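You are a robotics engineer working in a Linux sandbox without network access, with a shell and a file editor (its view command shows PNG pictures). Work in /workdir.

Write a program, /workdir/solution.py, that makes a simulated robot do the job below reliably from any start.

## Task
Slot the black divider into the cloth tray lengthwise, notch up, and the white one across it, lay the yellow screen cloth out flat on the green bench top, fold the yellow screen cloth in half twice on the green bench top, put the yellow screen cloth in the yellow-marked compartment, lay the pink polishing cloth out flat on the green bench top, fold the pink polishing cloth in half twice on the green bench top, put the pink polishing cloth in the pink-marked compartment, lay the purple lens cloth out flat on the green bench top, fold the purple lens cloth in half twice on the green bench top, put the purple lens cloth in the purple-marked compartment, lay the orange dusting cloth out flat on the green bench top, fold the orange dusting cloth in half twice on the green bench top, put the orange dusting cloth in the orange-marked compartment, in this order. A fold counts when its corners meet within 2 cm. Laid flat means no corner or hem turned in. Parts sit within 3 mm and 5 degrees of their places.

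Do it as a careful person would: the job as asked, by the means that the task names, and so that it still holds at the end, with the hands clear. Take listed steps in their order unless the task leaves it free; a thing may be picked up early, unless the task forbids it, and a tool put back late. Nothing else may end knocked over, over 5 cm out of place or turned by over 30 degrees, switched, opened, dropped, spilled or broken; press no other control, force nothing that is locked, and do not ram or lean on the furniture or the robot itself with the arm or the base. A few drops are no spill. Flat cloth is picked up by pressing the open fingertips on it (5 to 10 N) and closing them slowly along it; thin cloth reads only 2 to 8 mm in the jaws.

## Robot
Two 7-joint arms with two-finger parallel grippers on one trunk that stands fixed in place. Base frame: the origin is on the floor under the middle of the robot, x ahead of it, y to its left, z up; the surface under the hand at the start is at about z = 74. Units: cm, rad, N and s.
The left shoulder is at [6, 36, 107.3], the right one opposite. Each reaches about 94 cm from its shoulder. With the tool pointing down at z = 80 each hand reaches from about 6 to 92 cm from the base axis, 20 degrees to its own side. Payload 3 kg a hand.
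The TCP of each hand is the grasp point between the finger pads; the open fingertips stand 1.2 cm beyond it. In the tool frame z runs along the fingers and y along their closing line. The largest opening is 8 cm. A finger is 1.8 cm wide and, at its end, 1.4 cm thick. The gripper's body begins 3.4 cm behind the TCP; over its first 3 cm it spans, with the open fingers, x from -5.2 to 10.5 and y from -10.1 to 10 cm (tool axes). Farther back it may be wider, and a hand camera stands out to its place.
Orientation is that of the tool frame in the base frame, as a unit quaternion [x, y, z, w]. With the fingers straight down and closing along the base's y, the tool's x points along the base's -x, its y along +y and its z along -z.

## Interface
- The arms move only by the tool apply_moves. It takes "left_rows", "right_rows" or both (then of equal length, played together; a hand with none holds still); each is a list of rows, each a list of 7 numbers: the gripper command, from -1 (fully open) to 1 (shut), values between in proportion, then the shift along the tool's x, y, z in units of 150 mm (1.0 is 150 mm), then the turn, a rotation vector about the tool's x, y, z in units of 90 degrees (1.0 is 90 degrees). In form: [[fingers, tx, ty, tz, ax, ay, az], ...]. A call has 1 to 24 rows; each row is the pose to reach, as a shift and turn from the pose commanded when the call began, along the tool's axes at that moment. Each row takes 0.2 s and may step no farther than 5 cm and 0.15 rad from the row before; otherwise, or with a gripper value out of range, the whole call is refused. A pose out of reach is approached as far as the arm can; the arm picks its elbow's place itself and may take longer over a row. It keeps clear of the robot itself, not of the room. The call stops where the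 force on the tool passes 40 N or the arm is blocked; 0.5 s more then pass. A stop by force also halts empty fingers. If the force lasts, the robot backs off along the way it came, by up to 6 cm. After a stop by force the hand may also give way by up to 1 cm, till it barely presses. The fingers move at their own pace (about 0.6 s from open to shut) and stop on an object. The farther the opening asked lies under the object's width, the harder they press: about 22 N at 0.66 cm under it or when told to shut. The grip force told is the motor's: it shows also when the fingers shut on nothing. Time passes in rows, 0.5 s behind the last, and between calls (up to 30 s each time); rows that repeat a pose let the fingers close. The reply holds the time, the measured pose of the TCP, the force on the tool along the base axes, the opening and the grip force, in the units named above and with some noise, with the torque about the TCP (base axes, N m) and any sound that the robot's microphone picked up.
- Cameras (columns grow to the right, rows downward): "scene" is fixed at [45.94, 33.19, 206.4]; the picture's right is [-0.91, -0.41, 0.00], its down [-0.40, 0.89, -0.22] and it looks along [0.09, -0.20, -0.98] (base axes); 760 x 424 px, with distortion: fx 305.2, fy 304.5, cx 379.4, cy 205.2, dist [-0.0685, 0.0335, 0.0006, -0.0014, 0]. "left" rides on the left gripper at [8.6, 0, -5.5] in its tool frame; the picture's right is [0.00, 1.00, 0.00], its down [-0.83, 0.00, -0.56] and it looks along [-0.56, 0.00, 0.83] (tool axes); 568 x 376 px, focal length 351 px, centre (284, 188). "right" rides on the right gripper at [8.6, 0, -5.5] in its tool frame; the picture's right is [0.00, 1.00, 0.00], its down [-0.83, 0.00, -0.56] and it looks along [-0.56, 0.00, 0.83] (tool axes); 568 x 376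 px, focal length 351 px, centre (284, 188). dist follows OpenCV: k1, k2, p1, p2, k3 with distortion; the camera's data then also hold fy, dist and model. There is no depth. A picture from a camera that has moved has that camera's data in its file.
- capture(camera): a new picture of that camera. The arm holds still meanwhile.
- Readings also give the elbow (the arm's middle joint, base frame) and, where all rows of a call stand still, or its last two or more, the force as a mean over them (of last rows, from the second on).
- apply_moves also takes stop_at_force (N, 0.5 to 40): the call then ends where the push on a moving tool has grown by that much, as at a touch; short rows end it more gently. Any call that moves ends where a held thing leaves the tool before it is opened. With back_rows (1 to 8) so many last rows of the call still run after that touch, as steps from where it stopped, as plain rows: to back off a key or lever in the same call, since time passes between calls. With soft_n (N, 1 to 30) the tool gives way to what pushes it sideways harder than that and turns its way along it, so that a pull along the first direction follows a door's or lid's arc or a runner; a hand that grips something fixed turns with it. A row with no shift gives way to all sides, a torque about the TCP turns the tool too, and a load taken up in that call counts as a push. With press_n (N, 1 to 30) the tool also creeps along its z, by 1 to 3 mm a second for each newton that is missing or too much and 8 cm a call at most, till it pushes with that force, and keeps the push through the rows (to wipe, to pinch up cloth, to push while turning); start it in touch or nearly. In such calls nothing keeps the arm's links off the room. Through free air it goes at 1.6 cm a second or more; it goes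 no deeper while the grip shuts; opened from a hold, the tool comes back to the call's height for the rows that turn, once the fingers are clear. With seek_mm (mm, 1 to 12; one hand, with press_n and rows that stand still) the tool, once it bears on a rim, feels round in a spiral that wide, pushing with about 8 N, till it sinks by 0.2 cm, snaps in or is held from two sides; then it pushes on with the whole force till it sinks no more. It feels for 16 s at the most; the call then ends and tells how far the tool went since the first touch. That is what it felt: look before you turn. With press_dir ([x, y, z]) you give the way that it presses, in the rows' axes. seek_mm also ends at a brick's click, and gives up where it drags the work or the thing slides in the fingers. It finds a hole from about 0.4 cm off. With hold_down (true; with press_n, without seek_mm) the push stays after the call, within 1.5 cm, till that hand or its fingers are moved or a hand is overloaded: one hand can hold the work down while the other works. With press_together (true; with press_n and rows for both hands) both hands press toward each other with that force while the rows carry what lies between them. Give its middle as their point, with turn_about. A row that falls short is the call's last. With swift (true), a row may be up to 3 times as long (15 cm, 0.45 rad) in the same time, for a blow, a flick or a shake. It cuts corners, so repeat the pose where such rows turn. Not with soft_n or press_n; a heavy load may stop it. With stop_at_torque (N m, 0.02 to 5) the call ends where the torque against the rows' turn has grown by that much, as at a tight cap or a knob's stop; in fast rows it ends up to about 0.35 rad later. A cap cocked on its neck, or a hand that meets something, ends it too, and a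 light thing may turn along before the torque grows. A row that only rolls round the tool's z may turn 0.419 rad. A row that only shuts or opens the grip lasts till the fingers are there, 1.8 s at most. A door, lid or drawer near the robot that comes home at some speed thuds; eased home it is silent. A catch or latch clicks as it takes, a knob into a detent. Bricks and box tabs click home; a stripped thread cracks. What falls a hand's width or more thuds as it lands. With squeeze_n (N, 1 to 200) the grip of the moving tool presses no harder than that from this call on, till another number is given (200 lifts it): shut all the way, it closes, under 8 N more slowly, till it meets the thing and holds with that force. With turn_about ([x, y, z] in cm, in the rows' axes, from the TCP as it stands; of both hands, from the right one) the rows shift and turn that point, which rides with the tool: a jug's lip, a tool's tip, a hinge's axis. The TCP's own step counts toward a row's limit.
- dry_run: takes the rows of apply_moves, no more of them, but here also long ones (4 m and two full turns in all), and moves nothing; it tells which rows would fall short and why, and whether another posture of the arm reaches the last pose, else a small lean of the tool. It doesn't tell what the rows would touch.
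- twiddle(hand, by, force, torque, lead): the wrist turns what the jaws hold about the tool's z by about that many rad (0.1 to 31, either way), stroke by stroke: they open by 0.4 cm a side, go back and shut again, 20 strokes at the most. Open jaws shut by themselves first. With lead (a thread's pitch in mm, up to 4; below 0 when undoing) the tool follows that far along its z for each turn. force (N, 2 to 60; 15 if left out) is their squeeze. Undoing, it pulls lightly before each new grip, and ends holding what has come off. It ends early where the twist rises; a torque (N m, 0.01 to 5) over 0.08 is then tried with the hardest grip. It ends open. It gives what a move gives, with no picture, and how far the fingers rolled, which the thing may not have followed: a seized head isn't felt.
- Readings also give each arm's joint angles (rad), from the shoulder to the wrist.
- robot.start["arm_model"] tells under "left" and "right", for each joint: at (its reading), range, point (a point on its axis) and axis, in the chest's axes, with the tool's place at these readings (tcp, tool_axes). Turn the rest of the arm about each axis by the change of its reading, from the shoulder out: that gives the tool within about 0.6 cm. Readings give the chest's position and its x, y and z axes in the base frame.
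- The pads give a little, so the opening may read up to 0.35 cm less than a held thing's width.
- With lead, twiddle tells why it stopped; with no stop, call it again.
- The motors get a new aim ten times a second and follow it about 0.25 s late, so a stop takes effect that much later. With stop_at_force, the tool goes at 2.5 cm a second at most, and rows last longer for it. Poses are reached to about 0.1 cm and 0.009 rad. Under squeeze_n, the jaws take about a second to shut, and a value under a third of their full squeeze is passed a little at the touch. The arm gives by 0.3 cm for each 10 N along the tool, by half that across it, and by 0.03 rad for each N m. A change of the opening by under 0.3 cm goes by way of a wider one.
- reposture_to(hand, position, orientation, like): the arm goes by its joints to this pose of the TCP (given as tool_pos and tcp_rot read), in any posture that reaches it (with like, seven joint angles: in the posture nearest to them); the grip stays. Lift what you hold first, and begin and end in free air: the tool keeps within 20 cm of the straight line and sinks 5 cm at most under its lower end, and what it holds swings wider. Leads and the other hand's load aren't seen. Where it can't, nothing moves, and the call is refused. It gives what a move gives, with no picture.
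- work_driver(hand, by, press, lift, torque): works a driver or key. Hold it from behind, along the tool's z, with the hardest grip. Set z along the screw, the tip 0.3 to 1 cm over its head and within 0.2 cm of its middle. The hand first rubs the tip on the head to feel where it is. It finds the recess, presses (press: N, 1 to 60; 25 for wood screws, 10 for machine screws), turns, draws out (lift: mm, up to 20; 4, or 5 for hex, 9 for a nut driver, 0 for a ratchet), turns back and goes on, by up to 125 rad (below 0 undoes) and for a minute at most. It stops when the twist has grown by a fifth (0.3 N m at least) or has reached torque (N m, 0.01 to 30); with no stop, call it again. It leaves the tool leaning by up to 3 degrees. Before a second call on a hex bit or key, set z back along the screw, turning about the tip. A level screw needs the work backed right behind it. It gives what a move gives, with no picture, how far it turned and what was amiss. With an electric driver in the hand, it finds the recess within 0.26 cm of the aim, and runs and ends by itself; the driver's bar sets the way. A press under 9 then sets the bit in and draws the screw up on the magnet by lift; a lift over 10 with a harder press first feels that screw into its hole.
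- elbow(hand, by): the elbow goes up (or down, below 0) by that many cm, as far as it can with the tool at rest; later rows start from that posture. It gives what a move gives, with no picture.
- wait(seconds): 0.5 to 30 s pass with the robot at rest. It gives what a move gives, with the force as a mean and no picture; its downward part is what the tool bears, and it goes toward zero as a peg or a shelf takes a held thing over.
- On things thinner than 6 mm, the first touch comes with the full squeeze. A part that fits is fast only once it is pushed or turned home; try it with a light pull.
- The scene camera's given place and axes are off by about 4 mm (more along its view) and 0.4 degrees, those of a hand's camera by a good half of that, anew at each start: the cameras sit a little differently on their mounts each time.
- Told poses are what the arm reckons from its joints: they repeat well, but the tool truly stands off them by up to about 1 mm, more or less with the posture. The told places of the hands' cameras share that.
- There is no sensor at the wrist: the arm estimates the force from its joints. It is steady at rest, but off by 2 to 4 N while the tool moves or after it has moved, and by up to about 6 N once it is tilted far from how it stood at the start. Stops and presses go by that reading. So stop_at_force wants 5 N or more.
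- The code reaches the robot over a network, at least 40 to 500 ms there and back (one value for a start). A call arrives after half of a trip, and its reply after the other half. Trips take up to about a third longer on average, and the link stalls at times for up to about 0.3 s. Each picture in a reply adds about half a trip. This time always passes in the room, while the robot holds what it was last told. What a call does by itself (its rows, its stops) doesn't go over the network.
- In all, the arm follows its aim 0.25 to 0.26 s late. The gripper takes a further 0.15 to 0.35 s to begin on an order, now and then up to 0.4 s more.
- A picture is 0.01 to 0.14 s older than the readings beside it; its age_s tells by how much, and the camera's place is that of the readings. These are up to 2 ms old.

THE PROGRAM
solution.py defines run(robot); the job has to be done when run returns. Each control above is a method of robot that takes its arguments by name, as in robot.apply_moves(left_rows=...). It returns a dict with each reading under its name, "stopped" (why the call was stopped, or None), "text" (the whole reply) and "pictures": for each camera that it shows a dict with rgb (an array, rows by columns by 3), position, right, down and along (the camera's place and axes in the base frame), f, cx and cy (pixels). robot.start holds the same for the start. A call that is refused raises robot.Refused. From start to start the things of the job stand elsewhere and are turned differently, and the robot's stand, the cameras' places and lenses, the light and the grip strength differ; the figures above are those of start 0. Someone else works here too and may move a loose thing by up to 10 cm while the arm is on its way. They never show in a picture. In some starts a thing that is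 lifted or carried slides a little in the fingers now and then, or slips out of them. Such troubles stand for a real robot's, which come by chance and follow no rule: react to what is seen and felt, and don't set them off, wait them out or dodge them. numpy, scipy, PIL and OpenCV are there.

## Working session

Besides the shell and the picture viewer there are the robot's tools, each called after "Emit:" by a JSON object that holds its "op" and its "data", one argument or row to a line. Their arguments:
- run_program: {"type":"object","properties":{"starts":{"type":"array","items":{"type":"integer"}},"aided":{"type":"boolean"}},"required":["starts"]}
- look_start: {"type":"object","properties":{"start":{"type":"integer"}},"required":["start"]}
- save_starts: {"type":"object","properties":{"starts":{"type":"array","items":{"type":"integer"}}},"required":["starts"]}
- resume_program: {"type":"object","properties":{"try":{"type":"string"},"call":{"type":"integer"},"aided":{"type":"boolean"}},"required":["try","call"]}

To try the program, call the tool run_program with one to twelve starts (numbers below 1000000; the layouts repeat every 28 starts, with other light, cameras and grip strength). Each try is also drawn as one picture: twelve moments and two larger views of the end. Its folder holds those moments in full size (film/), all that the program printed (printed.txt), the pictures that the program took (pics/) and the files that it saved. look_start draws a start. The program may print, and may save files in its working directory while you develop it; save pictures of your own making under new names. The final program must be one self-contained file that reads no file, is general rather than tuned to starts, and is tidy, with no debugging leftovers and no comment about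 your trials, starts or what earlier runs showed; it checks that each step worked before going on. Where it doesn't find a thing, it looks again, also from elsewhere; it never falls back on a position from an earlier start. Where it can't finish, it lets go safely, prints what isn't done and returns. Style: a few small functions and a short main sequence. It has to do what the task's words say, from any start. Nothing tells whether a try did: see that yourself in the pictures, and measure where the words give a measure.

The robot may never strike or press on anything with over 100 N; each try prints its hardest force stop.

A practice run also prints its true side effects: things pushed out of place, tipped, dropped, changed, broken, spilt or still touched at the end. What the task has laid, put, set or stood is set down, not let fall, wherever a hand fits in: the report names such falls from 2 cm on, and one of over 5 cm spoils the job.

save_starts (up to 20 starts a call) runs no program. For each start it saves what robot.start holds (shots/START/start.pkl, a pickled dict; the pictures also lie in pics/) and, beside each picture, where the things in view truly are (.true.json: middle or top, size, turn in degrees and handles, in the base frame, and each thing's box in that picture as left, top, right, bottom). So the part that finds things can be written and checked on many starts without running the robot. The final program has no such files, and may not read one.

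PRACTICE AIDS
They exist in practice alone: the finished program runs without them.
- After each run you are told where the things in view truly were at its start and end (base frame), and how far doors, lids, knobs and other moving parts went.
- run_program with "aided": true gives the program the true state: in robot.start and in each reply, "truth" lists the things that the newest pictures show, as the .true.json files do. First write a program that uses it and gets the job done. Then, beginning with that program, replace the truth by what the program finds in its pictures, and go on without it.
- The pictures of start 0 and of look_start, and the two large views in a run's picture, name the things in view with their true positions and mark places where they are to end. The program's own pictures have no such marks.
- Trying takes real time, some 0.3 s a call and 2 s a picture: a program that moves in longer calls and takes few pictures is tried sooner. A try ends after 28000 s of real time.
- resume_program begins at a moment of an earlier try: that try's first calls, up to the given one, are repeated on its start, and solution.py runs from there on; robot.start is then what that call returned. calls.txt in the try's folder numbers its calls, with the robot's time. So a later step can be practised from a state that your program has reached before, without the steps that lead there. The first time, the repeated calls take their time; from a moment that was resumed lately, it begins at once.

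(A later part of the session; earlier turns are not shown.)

```bash
cd /workdir && wc -l src/* && cat src/1_core.py
```

```text
  206 src/1_core.py
  158 src/2_vision.py
  192 src/3_tray.py
  539 src/4_cloth.py
   47 src/5_main.py
   78 src/9_dbg.py
 1220 total
"""Slot two dividers into a tray, then lay out, fold and stow four cloths.

Lengths are in cm and angles in degrees, in the robot's base frame.
"""
import re
from contextlib import suppress

import cv2
import numpy as np
from scipy.ndimage import distance_transform_edt, map_coordinates
from scipy.optimize import least_squares
from scipy.spatial.transform import Rotation

SIDE = {"left": 1, "right": -1}
OTHER = {"left": "right", "right": "left"}
SHOULDER = {"left": np.array([6.0, 36.0]), "right": np.array([6.0, -36.0])}
CAMERA_PLACE = np.array([8.6, 0.0, -5.5])
CAMERA_AXIS = np.array([-0.56, 0.0, 0.83])
BENCH_Z = 74.0
TOUCH_Z = BENCH_Z + 1.2
TRAY_FLOOR_Z = BENCH_Z + 0.4
TRAY_RIM_Z = BENCH_Z + 4.0
COLOURS = ("yellow", "pink", "purple", "orange")


class Mishap(Exception):
    """A step did not go as planned."""


# ---------------------------------------------------------------- geometry

def norm(v):
    return np.linalg.norm(v, axis=-1)


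def unit(v):
    return v / np.maximum(norm(v), 1e-9)[..., None]


def heading(v):
    return np.degrees(np.arctan2(v[1], v[0]))


def towards(angle):
    return np.array([np.cos(np.radians(angle)), np.sin(np.radians(angle))])


def wrap(angle, span=360):
    return (angle + span / 2) % span - span / 2


def turned(points, angle):
    """Points (2D or 3D) turned about the vertical."""
    size = np.shape(points)[-1]
    return points @ Rotation.from_euler("z", -angle, degrees=True).as_matrix()[:size, :size]


# ------------------------------------------------------------------ motion

def tool_axes(yaw, pitch=0.0, roll=0.0):
    """Fingers down, camera facing along yaw; pitch swings the fingers forward."""
    return Rotation.from_euler("ZYX", [yaw, -pitch, roll], degrees=True).as_matrix() * [-1, 1, -1]


def tool_angles(axes):
    return Rotation.from_matrix(axes * [-1, 1, -1]).as_euler("ZYX", degrees=True) * [1, -1, 1]


def pose(xy=(None, None), z=None, yaw=None, pitch=None, roll=None, gap=None):
    """A waypoint of a hand; whatever is left out stays as it is."""
    return np.array([xy[0], xy[1], z, yaw, pitch, roll, gap], float)


def view_pose(target, distance, yaw, pitch):
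    """The waypoint at which a hand's camera looks at a 3D point."""
    place = target - tool_axes(yaw, pitch) @ (CAMERA_PLACE + distance * CAMERA_AXIS)
    return pose(place, place[2], yaw, pitch, 0)


def bearing(hand, xy):
    return heading(xy - SHOULDER[hand])


def reach(hand, xy):
    return norm(xy - SHOULDER[hand])


def easy_yaw(hand, xy, yaw, span=360):
    """The yaw, give or take whole spans, nearest the middle of the wrist's range."""
    middle = bearing(hand, xy[:2]) - 45 * SIDE[hand]
    return middle + wrap(yaw - middle, span)


class Rig:
    """The robot, moved by waypoints in the base frame."""

    def __init__(self, robot):
        self.robot = robot
        self.state = robot.start
        self.aim = {hand: self.measured(hand) for hand in SIDE}
        self.mount = {hand: np.zeros(6) for hand in SIDE}

    def place(self, hand):
        return np.array(self.state[hand + "_tool_pos"], float)

    def axes(self, hand):
        return Rotation.from_quat(self.state[hand + "_tcp_rot"]).as_matrix()

    def width(self, hand):
        return self.state[hand + "_width"]

    def holds(self, hand):
        return self.aim[hand][6] < 0.1 and self.width(hand) > 0.11

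    def measured(self, hand):
        place = self.place(hand)
        yaw, pitch, roll = tool_angles(self.axes(hand))
        return pose(place, place[2], easy_yaw(hand, place, yaw), pitch, roll, self.width(hand))

    def look(self, hand):
        return remounted(self.robot.capture(camera=hand)["pictures"][hand], self.mount[hand])

    def raise_elbows(self):
        """Bring back an elbow that has drifted to the side; the hands must be in free air."""
        for hand in SIDE:
            joints, place = self.state[hand + "_joint angles"], self.measured(hand)
            if abs(joints[2]) > 0.3 and place[4] < 35:
                swing, twist = SIDE[hand] * np.radians([-bearing(hand, place[:2]), place[3] - bearing(hand, place[:2])])
                upright = [swing, joints[1], 0, joints[3], 0, joints[5], twist]
                before = self.state["t"]  #dbg
                with suppress(self.robot.Refused):
                    self.state = self.robot.reposture_to(hand=hand, position=place[:3].tolist(), like=[*map(float, upright)],
                                                         orientation=list(self.state[hand + "_tcp_rot"]))
                log("   elbow", before, self.state["t"] - before, hand, joints[:3], self.state[hand + "_joint angles"][:3], norm(self.place(hand) - place[:3]), self.state["stopped"])  #dbg

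    def move(self, ways, pace=4.7, hold=0, smooth=False, **options):
        """Take each hand through its waypoints, in step with the other.

        Returns whether a touch that was asked for ended the move. A knock is a Mishap;
        after a stop without force, the move goes on.
        """
        legs = max(len(way) for way in ways.values())
        paths = np.array([[self.aim[hand]] + way + [pose()] * (legs - len(way)) for hand, way in ways.items()])
        for leg in range(legs):
            paths[:, leg + 1] = np.where(np.isnan(paths[:, leg + 1]), paths[:, leg], paths[:, leg + 1])
        for _ in range(5):
            paths[:, 0, :6] = [self.measured(hand)[:6] for hand in ways]
            stopped, leg = self.follow(dict(zip(ways, paths)), row_moments(paths, pace, hold, smooth), options)
            if not stopped:
                return False
            if "force" in stopped:
                break
            paths = paths[:, leg:]
        if "force" in stopped and "stop_at_force" in options:
            return True
        raise Mishap(stopped)

    def follow(self, paths, moments, options):
        """Play the rows of some paths; returns why and on which leg they were stopped, if so."""
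        for first in range(0, len(moments), 24):
            part = moments[first:first + 24]
            tracks = {hand: np.array([np.interp(part, range(len(path)), column) for column in path.T]).T
                      for hand, path in paths.items()}
            rows = {hand + "_rows": [self.row(hand, point) for point in track] for hand, track in tracks.items()}
            self.state = self.robot.apply_moves(**rows, **options)
            trace(self, tracks, options)  #dbg
            stopped = self.state["stopped"]
            found = re.search(r"row (\d+)", stopped or "")
            last = min(int(found[1]), len(part)) - 1 if found else -1
            self.aim.update({hand: track[last] for hand, track in tracks.items()})
            if stopped:
                self.stay(*paths)
                return stopped, int(np.ceil(part[last])) - 1
            if first + 24 < len(moments) and any(norm(self.place(hand) - self.aim[hand][:3]) > 0.25 for hand in paths):
                return "a hand falls short", int(part[-1])
        return None, None

    def feel_in(self, hand):
        """Press what the shut hand holds on a rim and feel round till it sinks."""
        self.state = self.robot.apply_moves(**{hand + "_rows": [[1, 0, 0, 0, 0, 0, 0]] * 2}, press_n=10, seek_mm=5)
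        log("   seek", self.state["t"], self.place(hand), self.state["stopped"], [l for l in self.state["text"].split("\n") if "seek" in l or "felt" in l or "sank" in l])  #dbg
        self.stay(hand)

    def stay(self, *hands):
        for hand in hands:
            self.aim[hand][:6] = self.measured(hand)[:6]

    def row(self, hand, point):
        axes = self.axes(hand)
        shift = (point[:3] - self.place(hand)) @ axes / 15
        turn = Rotation.from_matrix(axes.T @ tool_axes(*point[3:6])).as_rotvec(degrees=True) / 90
        return [float(value) for value in (np.clip(1 - point[6] / 4, -1, 1), *shift, *turn)]


def row_moments(paths, pace, hold, smooth):
    """Where along the paths' legs the rows fall, so that no row steps too far."""
    step = np.abs(np.diff(paths, axis=1))
    turn = np.hypot(step[..., 3] + step[..., 5], step[..., 4])
    rows = np.maximum(np.maximum(norm(step[..., :3]) / pace, turn / 8).max(axis=0), 1)
    marks = np.append(0, np.cumsum(rows if smooth else np.ceil(rows)))
    share = np.linspace(0, 1, int(np.ceil(marks[-1] * (1.5 if smooth else 1))) + 1)[1:]
    if smooth:
        share = share ** 2 * (3 - 2 * share)
    return np.interp(np.append(share, [1] * hold) * marks[-1], marks, range(len(marks)))
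```

```bash
cd /workdir && sed -n 1,420p src/4_cloth.py
```

```text
# ----------------------------------------------------------- handling cloth

CLOTH_SIDE = 25.0
FOLDED_SIDE = 12.8
CLOTH_THICKNESS = 0.15
FINGER_THICKNESS = 1.4
SOFT_GRIP = 0.03
LEFTWARD = np.array([0.0, 1.0])
STRIP_ANGLE = -18


def facing(hand):
    """The yaw at which a hand faces the other one."""
    return -90 * SIDE[hand]


def pair(left, right, lean=3, gap=None, splay=0):
    """Waypoints at which two hands touch the bench; they face each other, but for a splay to the rear."""
    yaw = wrap(heading(right - left) + 135) - 135
    return {"left": pose(left, TOUCH_Z, yaw - splay, lean, 0, gap),
            "right": pose(right, TOUCH_Z, yaw + 180 + splay, lean, 0, gap)}


def abreast(middle, span, ahead=0, **stance):
    """Waypoints of two hands side by side, with their line square to a direction."""
    return pair(middle + span / 2 * towards(ahead + 90), middle - span / 2 * towards(ahead + 90), **stance)


def carry(rig, spots, onward, steps, **options):
    """Move hands in steps from their spots, each step as run, rise and, if need be, opening and outward roll."""
    def waypoint(hand, run, rise, gap=None, roll=0):
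        return pose(spots[hand][:2] + run * onward, spots[hand][2] + rise, *spots[hand][3:5], -SIDE[hand] * roll, gap)

    rig.move({hand: [waypoint(hand, *step) for step in steps] for hand in spots}, **options)


def pinch(rig, spots, height=0.6, press=0.17):
    """Feel down from a height till the open fingertips touch, press a little deeper and close them slowly.

    If a hand is rolled, its higher finger stays on the cloth while the other one scrapes along the bench.
    """
    def closing(spot, gap):
        roll = np.clip(np.radians(spot[5]) * (spot[6] + FINGER_THICKNESS) / (gap + FINGER_THICKNESS), -0.12, 0.12)
        slide = np.sign(roll) * (spot[6] - gap) / 2 - 1.2 * roll
        return pose(spot[:2] + slide * towards(spot[3] + 90), spot[2] + height - abs(roll) * gap / 2, *spot[3:5], np.degrees(roll), gap)

    above = {hand: closing(spot, spot[6]) for hand, spot in spots.items()}
    rig.move({hand: [spot + [*(-back * towards(spot[3])), rise, 0, 0, 0, 0] for back, rise in ((4, 12), (0, 4), (0, 1), (0, 0))]
              for hand, spot in above.items()})
    for hand in spots:
        rig.move({hand: [pose(z=TOUCH_Z - 0.4)]}, pace=0.08, stop_at_force=5)
        if TUNE("shots", 0): shot(rig, hand, "pre")  #dbg
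    sunk = {hand: spot[2] - rig.place(hand)[2] + press for hand, spot in above.items()}
    touch = [float(rig.place(h)[2]) for h in spots]  #dbg
    for ease in (0, 0.07, 0.14, 0.22):
        opening = max(rig.width(hand) for hand in spots)
        gaps = np.linspace(opening, SOFT_GRIP, int(opening / 0.37) + 2)
        with suppress(Mishap):
            rig.move({hand: [np.append(closing(spot, late)[:6] - [0, 0, sunk[hand] - ease, 0, 0, 0], gap)
                             for late, gap in zip([opening, *gaps], [*gaps, SOFT_GRIP])] for hand, spot in spots.items()}, hold=1)
            break
    log("   pinch", rig.state["t"], ease, touch, [(rig.state[h + "_force"][2], rig.width(h)) for h in spots])  #dbg


def corner_spot(hand, tip, inward, layers, bite, lean=0):
    """The waypoint with one finger on a corner of some layers and the other on the bench beyond its tip."""
    yaw = facing(hand) + wrap(heading(inward) + 90 - facing(hand), 180)
    roll = np.degrees(layers * CLOTH_THICKNESS / (bite + 1 + FINGER_THICKNESS)) * towards(yaw + 90) @ inward
    return pose(tip + (bite - 1) / 2 * inward, TOUCH_Z + layers * CLOTH_THICKNESS, yaw, lean, roll, bite + 1)


def scooping(hand, edge, inward, run, z, roll, gap):
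    """The waypoint that has the tip of a hand's outer pad some way in from a cloth's edge, at height z."""
    yaw = wrap(heading(inward) + 90 + 58 * SIDE[hand], 180) - 58 * SIDE[hand]
    offset, lift = turned([gap / 2, TOUCH_Z - BENCH_Z], roll)
    return pose(edge + (run + offset) * inward, z + lift, yaw, 0, roll * towards(yaw + 90) @ inward, gap)


def scoop(rig, edges, inward, steps):
    """Pin a cloth with one finger, turn up its edge like a page with the other and close them on it.

    Each step gives the outer pad's run and its rise over the height first felt, the roll and the opening.
    """
    def way(hand, *steps):
        return [scooping(hand, edges[hand], inward, run, floor[hand] + rise, *rest) for run, rise, *rest in steps]

    floor, (start, _, *stance) = dict.fromkeys(edges, BENCH_Z), steps[0]
    rig.move({hand: way(hand, *((start, rise, *stance) for rise in (8, 3, 1.2, 0.7))) for hand in edges})
    for hand in edges:
        rig.move({hand: [pose(z=TOUCH_Z - 0.3)]}, pace=0.08, stop_at_force=5)
        floor[hand] += rig.place(hand)[2] - way(hand, (0, 0.05, *stance))[0][2]
    rig.move({hand: way(hand, *steps) for hand in edges}, pace=0.18, hold=2)
    log("   scoop", rig.state["t"], {h: (round(float(floor[h]), 2), rig.width(h)) for h in edges})  #dbg


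def take_crease(rig, middle, inward):
    """Scoop up the crease of a folded cloth with the right hand and lift it."""
    scoop(rig, {"right": middle}, inward,
          TUNE("cs", [(-1.3, -0.1, 3, 7), (0.4, -0.1, 4, 5.3), (0.9, 1.1, -8, 4.8), (2, 2.4, 22, 4.5), (4, 3.8, 26, SOFT_GRIP)]))
    shot(rig, "right", "crease")  #dbg
    rig.move({"right": [scooping("right", middle, inward, run, BENCH_Z + rise, roll, SOFT_GRIP)
                        for run, rise, roll in ((5, 8, 15), (6, 17.5, 0))]}, pace=1.5)
    check_grip(rig, "right")


def take_corners(rig, tips, inward, layers=1):
    """Scoop up corners of a far hem, each with the hand of its side; tells whether all are held."""
    roll, drag = TUNE("roll", 1.75) * layers, TUNE("drag", 1.4) * (layers - 1)  # the drag brings the hems of two layers level
    steps = [(-1.1, -0.1, roll, 3.6), (-0.3, -0.1, roll, 2.8)]
    steps += [(drag + run, *rest) for run, *rest in (
        (-0.3, -0.1, roll, 2.8), (0.4, -0.1, 1.25 * roll, 2.1), (0.85, 0.2 + layers * CLOTH_THICKNESS, -8, 1.7),
        (1.3, 0.8, -2, 1.7), (2.3, 0.8, 0, 1.2), (3.5, 1.2, 0, SOFT_GRIP))]
    for deeper in (0, 0.6):
        hems = {hand: tip + 1.5 * turned(inward, 90 * SIDE[hand]) + deeper * inward
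                for hand, tip in tips.items() if not rig.holds(hand)}
        if hems:
            scoop(rig, hems, inward, steps)
    grips(rig, tips)  #dbg
    return all(rig.holds(hand) for hand in tips)


def slide(rig, hand, start, shift, yaw):
    """Press the shut fingertips on the top layer of a cloth and draw it along."""
    rig.move({hand: [pose(start, TOUCH_Z + 4, yaw, 0, 0, 0.2), pose(z=TOUCH_Z + 1.1)]}, pace=3, hold=1)
    rig.move({hand: [pose(z=TOUCH_Z - 0.3)]}, pace=0.08, stop_at_force=5)
    z = rig.place(hand)[2] - 0.08
    rig.move({hand: [pose(z=z), pose(start + shift), pose(), pose(z=z + 1)]}, pace=0.5)
    rig.move({hand: [pose(z=z + 5)]})


def check_grip(rig, *hands):
    grips(rig, hands)  #dbg
    if not all(rig.holds(hand) for hand in hands):
        raise Mishap("the cloth is not in the fingers")


def depth_in(outline, xy):
    """How far a point lies inside an outline; negative outside."""
    return cv2.pointPolygonTest(outline, (float(xy[0]), float(xy[1])), True)


def find_cloth(rig, site, colour):
    """Outline of a cloth, wherever on the bench it lies."""
    for hand, near in (("left", (11, 66)), ("left", (19, 60)), ("left", (0, 40)), ("right", (0, 5)), ("right", (25, 15))):
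        if hand == "left":
            rig.move({hand: [view_pose(np.append(site.tray + near, BENCH_Z), 54, -10, -25)], "right": [resting("right")]})
            rig.raise_elbows()
        if colour in site.note_cloths(rig.look(hand) if hand == "left" else look_at(rig, hand, site.tray + near)):
            return site.cloths[colour]
    raise Mishap(f"the {colour} cloth was not found")


def pick_up(rig, site, colour):
    """Lift a cloth, however it lies, by a spot clear of other things; returns the hand that holds it."""
    outline, others = site.cloths[colour], [site.cloths[other] for other in site.cloths if other != colour]

    def drawback(hand, xy):
        crowding = sum(max(0, 6 + depth_in(other, xy)) for other in others) + 3 * max(0, 7 - site.room_at(xy))
        strain = max(0, abs(reach(hand, xy) - 54) - 22) + 2 * (hand == "right")
        return norm(xy - site.work) + 5 * (2 * max(0, 3.5 - depth_in(outline, xy)) + crowding + strain)

    grid = middle_of(outline) + np.mgrid[-14:14:0.7, -14:14:0.7].reshape(2, -1).T
    hand, spot = min(((hand, xy) for xy in grid if depth_in(outline, xy) > 0 for hand in SIDE),
                     key=lambda choice: drawback(*choice))
    pinch(rig, {hand: pose(spot, TOUCH_Z, 0, 0, 0, 5.5)}, height=1.4)
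    rig.move({hand: [pose(z=BENCH_Z + 10), pose(spot + 4 * unit(site.work - spot), BENCH_Z + 33)]}, pace=3.5)
    check_grip(rig, hand)
    return hand


def put_down(rig, hand, place):
    """Lower a hanging cloth into a heap on the bench."""
    rig.move({hand: [pose(place), pose(z=BENCH_Z + 5)]}, pace=4)
    rig.move({hand: [pose(gap=8), pose(), pose(), pose(z=BENCH_Z + 14), pose(place - [8, 0], BENCH_Z + 28)]})


# ------------------------------------------------- opening a cloth in the air

HANG_AXIS = np.array([50.0, 0.0])
HANG_Z = BENCH_Z + 51
VIEW_DISTANCE = 34
VIEW_TURNS = (-68, -23, 22, 67)


def approach_yaw(hand):
    return -102 * SIDE[hand]


def hanging_mask(picture, colour):
    """The hanging cloth, without things of its colour on the bench behind it."""
    mask = tint_mask(picture, colour, against_grey=True)
    pixels = np.argwhere(mask)
    mask[tuple(pixels[unit(rays(picture, pixels[:, ::-1]))[:, 2] < -0.11].T)] = 0
    blobs = sorted(contours(mask), key=cv2.contourArea)
    if not blobs or cv2.contourArea(blobs[-1]) < 1500:
        raise Mishap("no cloth hangs from the hand")
    return cv2.drawContours(np.zeros_like(mask), blobs[-1:], 0, 1, -1)


def beside(picture, mask, points):
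    """How far points show outside a mask: once with height counting much, once hardly."""
    pixels = project(picture, points).T[::-1]
    return np.array([map_coordinates(distance_transform_edt(mask == 0, sampling=(weight, 1)), pixels, order=0, cval=999)
                     for weight in (4, 0.15)]) * VIEW_DISTANCE / picture["f"]


def hanging_shape(rig, holder, colour):
    """Turn the cloth before the other hand's camera and carve its lower part out of space.

    Returns points measured from the grip, and the margin that the cloth's sway added to them.
    """
    viewer, grip = OTHER[holder], np.append(HANG_AXIS, HANG_Z)

    def misses(points, turn, level):
        view = view_pose(grip + [0, 0, level + 8], VIEW_DISTANCE, approach_yaw(viewer), 70)
        rig.move({holder: [pose(HANG_AXIS, HANG_Z, facing(holder) + turn, 0, 0)], viewer: [view]}, smooth=True, hold=1)
        picture = rig.look(viewer)
        keep_view(rig, holder, picture, turn)  #dbg
        return beside(picture, hanging_mask(picture, colour), grip + turned(points, turn))

    plane = turned(np.mgrid[0:1, -15:15:0.3, -37:-3:0.3].reshape(3, -1).T, approach_yaw(viewer) - VIEW_TURNS[0])
    low = np.min(plane[:, 2] + 3 * misses(plane, VIEW_TURNS[0], -31)[0])
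    space = np.mgrid[-13:13:0.3, -13:13:0.3, low - 7:low + 11:0.3].reshape(3, -1).T
    strict, loose = np.sort([misses(space, turn, low) for turn in VIEW_TURNS], axis=0).swapaxes(0, 1)
    miss = np.maximum(strict[-2], loose[-1])  # a tip seen edge-on may be missing from one view
    margin = miss[np.argmin(space[:, 2] + 3 * miss)] + 0.3
    if margin > 3:
        raise Mishap("the hanging cloth cannot be made out")
    return space[miss < margin], margin


def corner_hold(shape):
    """The lowest corner of a hanging shape and the side from which it is easiest to reach."""
    tip = shape[shape[:, 2].argmin()]
    tip = shape[(norm(shape - tip) < 1.8) & (shape[:, 2] < tip[2] + 1.3)].mean(axis=0)
    spot = np.append(tip[:2], shape[:, 2].min() + 1.4)
    around = (shape - spot)[shape[:, 2] < spot[2] + 6, :2]
    return spot, {side: np.max(around @ towards(side)) for side in range(0, 360, 10)}


def hem_holds(shape, margin):
    """The two places where the hems rise from the lowest corner, each with the side it faces."""
    level = shape[:, 2].min() + 5
    cut = shape[np.abs(shape[:, 2] - level) < 0.2, :2]
    across = np.linalg.svd(cut - cut.mean(axis=0), full_matrices=False)[2][0]
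    holds = []
    for out in (across, -across):
        extent = cut @ out
        end = cut[extent > extent.max() - 2].mean(axis=0)
        holds.append((np.append(end + (extent.max() - margin - 1.2 - end @ out) * out, level), heading(out)))
    return holds


def turn_for(holder, side):
    """How far the holder must turn to show a side of the cloth to the other hand."""
    return wrap(approach_yaw(OTHER[holder]) + 180 - side)


def take_hanging(rig, holder, spot, side):
    """Close the free hand, held level, on a spot of the hanging cloth."""
    taker, turn = OTHER[holder], turn_for(holder, side)
    xy, z = HANG_AXIS + turned(spot[:2], turn), HANG_Z + spot[2]
    yaw = approach_yaw(taker)
    back = pose(xy - 10 * towards(yaw), z - 1, yaw, 85, 0, 6)
    rig.move({holder: [pose(yaw=facing(holder) + turn)], taker: [back]}, smooth=True, hold=6)
    aim_error(rig, taker, np.append(xy, z), turn)  #dbg
    rig.move({taker: [pose(xy - 4 * towards(yaw)), pose(xy, z), pose(), pose(gap=3), pose(gap=0)]}, pace=2, hold=3)
    grips(rig, [taker])  #dbg
    if not rig.holds(taker):
        rig.move({taker: [pose(gap=8), back]})
    return rig.holds(taker)


def level_hands(rig, holder, span, z, pitch):
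    """Swing the two grips side by side."""
    taker = OTHER[holder]
    start = {hand: rig.measured(hand) for hand in SIDE}
    middle, apart = (rig.place(holder) + rig.place(taker)) / 2, rig.place(holder) - rig.place(taker)
    ways = {holder: [], taker: []}
    for share in (0.25, 0.5, 0.75, 1):
        half = unit(unit(apart) * (1 - share) + [0, SIDE[holder] * share, 0]) * (norm(apart) * (1 - share) + span * share) / 2
        for hand, sign in ((holder, 1), (taker, -1)):
            place = middle * (1 - share) + np.append(HANG_AXIS, z) * share + sign * half
            yaw = np.interp(share, [0, 0.6], [start[hand][3], facing(hand)])
            ways[hand].append(pose(place, place[2], yaw, start[hand][4] * (1 - share) + pitch * share, 0))
    rig.move(ways, pace=4.2)


def hand_over(rig, holder):
    taker = OTHER[holder]
    level_hands(rig, holder, min(norm(rig.place(holder) - rig.place(taker)) - 0.5, 13), HANG_Z - 9, 45)
    check_grip(rig, taker)
    away = HANG_AXIS + [0, 24 * SIDE[holder]]
    rig.move({holder: [pose(gap=8), pose(), pose(), pose(away), pose(z=HANG_Z - 20, yaw=approach_yaw(holder), pitch=60)],
              taker: [pose(), pose(), pose(), pose(z=HANG_Z - 4), pose(HANG_AXIS, HANG_Z, facing(taker) - 30, 0)]})


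def swing_round(rig, spots, onward, run, rise):
    """Bring the hands to a step from their spots, keeping the cloth between them stretched."""
    start = {hand: rig.measured(hand) for hand in SIDE}
    spans = [norm(both["left"][:2] - both["right"][:2]) for both in (start, spots)]
    ways = {hand: [] for hand in SIDE}
    for share in np.linspace(0, 1, 5)[1:]:
        now = {hand: start[hand] + share * (spot + [*(run * onward), rise, 0, 0, 0, 0] - start[hand])
               for hand, spot in spots.items()}
        middle = (now["left"][:2] + now["right"][:2]) / 2
        for hand, spot in now.items():
            ways[hand].append(pose(middle + np.interp(share, [0, 1], spans) / 2 * unit(spot[:2] - middle), *spot[2:6]))
    rig.move(ways, smooth=True, hold=3)
    check_grip(rig, *SIDE)


def lay_down(rig, place, span, ahead):
    """Draw a cloth that hangs between the hands backward onto the bench, and let go of it at a place."""
    spots, onward = abreast(place, span, ahead), -towards(ahead)
    run = place[0] - 63
    swing_round(rig, spots, onward, run, 28)
    corners(rig, "hanging"); log("   F", rig.state["left_force"], rig.state["right_force"])  #dbg
    carry(rig, spots, onward, [(run, 24.5), (run + 4, 21), (-4, 2.8), (0, 0.6)], pace=2.5)
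    carry(rig, spots, onward, [(gap / 2 - 0.5, 0.6, gap) for gap in (1, 2, 3, 4, 4, 4)] + [(2, 2, 4, 4), (2, 6, 4, 10)], pace=1.2)


def open_in_air(rig, site, colour):
    """Regrip till the cloth hangs by a corner, take a far hem too and lay it down with one fold left in it."""
    if pick_up(rig, site, colour) == "right":
        put_down(rig, "right", site.work + 6 * LEFTWARD)
        return
    rig.move({"left": [pose(), pose(HANG_AXIS, HANG_Z, facing("left") - 40)],
              "right": [pose((55, -42), 104, 100, 0), pose((55, -30), 104, approach_yaw("right"), 55)]})
    holder = "left"
    for _ in range(7):
        rig.raise_elbows()
        shape, margin = hanging_shape(rig, holder, colour)
        log("  hang", holder, "t", rig.state["t"], "low", shape[:, 2].min().round(1), "margin", margin)  #dbg
        if shape[:, 2].min() > -1.15 * CLOTH_SIDE:
            spot, bulk = corner_hold(shape)
            side = min(bulk, key=lambda side: max(bulk[side], 2.5) + (turn_for(holder, side) / 75) ** 2)
            if take_hanging(rig, holder, spot, side):
                hand_over(rig, holder)
                holder = OTHER[holder]
        elif take_hanging(rig, holder, *min(hem_holds(shape, margin), key=lambda hold: abs(turn_for(holder, hold[1])))):
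            span = norm(rig.place("left") - rig.place("right")) + 0.5
            level_hands(rig, holder, span, HANG_Z - 17, 15)
            return lay_down(rig, site.work + [-4.5, 2], span, 18 * SIDE[holder])
    raise Mishap("the cloth would not open")


# --------------------------------------------------- flattening and folding

def survey(rig, site, colour, place):
    """Outline of the cloth in the work area, seen from above a place."""
    rig.move({"left": [pose(z=BENCH_Z + 14, gap=8), view_pose(np.append(place, BENCH_Z), 45, -90, -28)],
              "right": [pose(rig.place("right")[:2] - 8 * LEFTWARD, BENCH_Z + 14, gap=8),
                        pose(site.work - [5, 34], BENCH_Z + 22, 45, 0, 0)]})
    rig.raise_elbows()
    picture = rig.look("left")
    outline = site.note_cloths(picture).get(colour)
    keep_survey(rig, picture, outline, site.work)  #dbg
    if outline is None:
        raise Mishap(f"the {colour} cloth is not in the work area")
    return outline


def misshape(outline, width, length):
    """How far, at worst, an outline is from a full rectangle of a size."""
    box = see_rectangle(outline)
    sides = norm(box - np.roll(box, -1, axis=0))
    blunt = max(-depth_in(outline, corner) for corner in box)
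    ragged = max(abs(depth_in(np.float32(box), xy)) for xy in outline)
    log("  shape", sides, "blunt %.2f ragged %.2f" % (blunt, ragged))  #dbg
    return max(blunt, ragged, *np.abs(np.sort(sides) - [width, width, length, length]))


def far_hem(site, outline):
    """Left and right corner of a straight, square hem on the far side of an outline, or None."""
    found = []
    tips = see_corners(outline)
    for right, ahead, back in tips:
        for left, on, behind in tips:
            along = heading(left - right)
            bends = np.array([heading(ahead), heading(-behind), heading(back) - 90, heading(on) - 90]) - along
            awkward = max(0, abs(wrap(along - 95)) - 40) + 20 * max(0, reach("left", left) - 78, reach("right", right) - 78)
            awkward += 40 * (min(site.room_at(left + 2.4 * towards(along - 135)), site.room_at(right + 2.4 * towards(along - 45))) < 3.3)
            found.append((abs(norm(left - right) - CLOTH_SIDE + 0.5) + np.abs(wrap(bends)).sum() / 12 + awkward / 4, left, right))
    flaw, left, right = min(found, key=lambda hem: hem[0], default=(np.inf,) * 3)
    log("  hem flaw", np.round(flaw, 1), left, right)  #dbg
    return (left, right) if flaw < 9 else None


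def lay_by_hem(rig, site, left, right):
    """Lift a cloth by both corners of its far hem, pull that hem taut and draw the cloth out flat."""
    middle, ahead = (left + right) / 2, heading(right - left) + 90
    inward = -towards(ahead)
    if not take_corners(rig, {"left": left, "right": right}, inward):
        spots = abreast(middle, norm(right - left) - 3, ahead)
        return carry(rig, spots, inward, [(3, 2), (1, 0.8), (0, 0.8, 3), (0, 0.8), (0, 0.8), (0, 5)], pace=1.2)
    span = norm(rig.place("left") - rig.place("right"))
    carry(rig, abreast(middle, span, ahead), inward, [(7, 7), (9, CLOTH_SIDE + 3)], pace=3)
    carry(rig, abreast(middle, CLOTH_SIDE + 1, ahead), inward, [(9, CLOTH_SIDE + 3)], pace=0.1, stop_at_force=5)
    log("   taut", span, norm(rig.place("left") - rig.place("right")), rig.state["left_force"], rig.state["right_force"], (rig.state["stopped"] or "")[:60])  #dbg
    lay_down(rig, site.work - [CLOTH_SIDE / 2, 0], norm(rig.place("left") - rig.place("right")) - TUNE("ease", 0.9), 0)


def lay_flat(rig, site, colour):
    """Spread a cloth out in the work area; returns its outline."""
    outline = find_cloth(rig, site, colour)
    for attempt in range(9):
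        area, hem = cv2.contourArea(outline) / CLOTH_SIDE ** 2, far_hem(site, outline)
        if area > 0.93 and misshape(outline, CLOTH_SIDE, CLOTH_SIDE) < 1.1:
            return outline
        if hem and area > 0.4 and attempt % 4 < 3:
            lay_by_hem(rig, site, *hem)
        else:
            open_in_air(rig, site, colour)
        outline = survey(rig, site, colour, site.work)
    raise Mishap("the cloth does not lie flat")


def fold_first(rig, site, colour, outline):
    """Lift the flat cloth by the middles of two hems and draw it down doubled; returns its new outline."""
```

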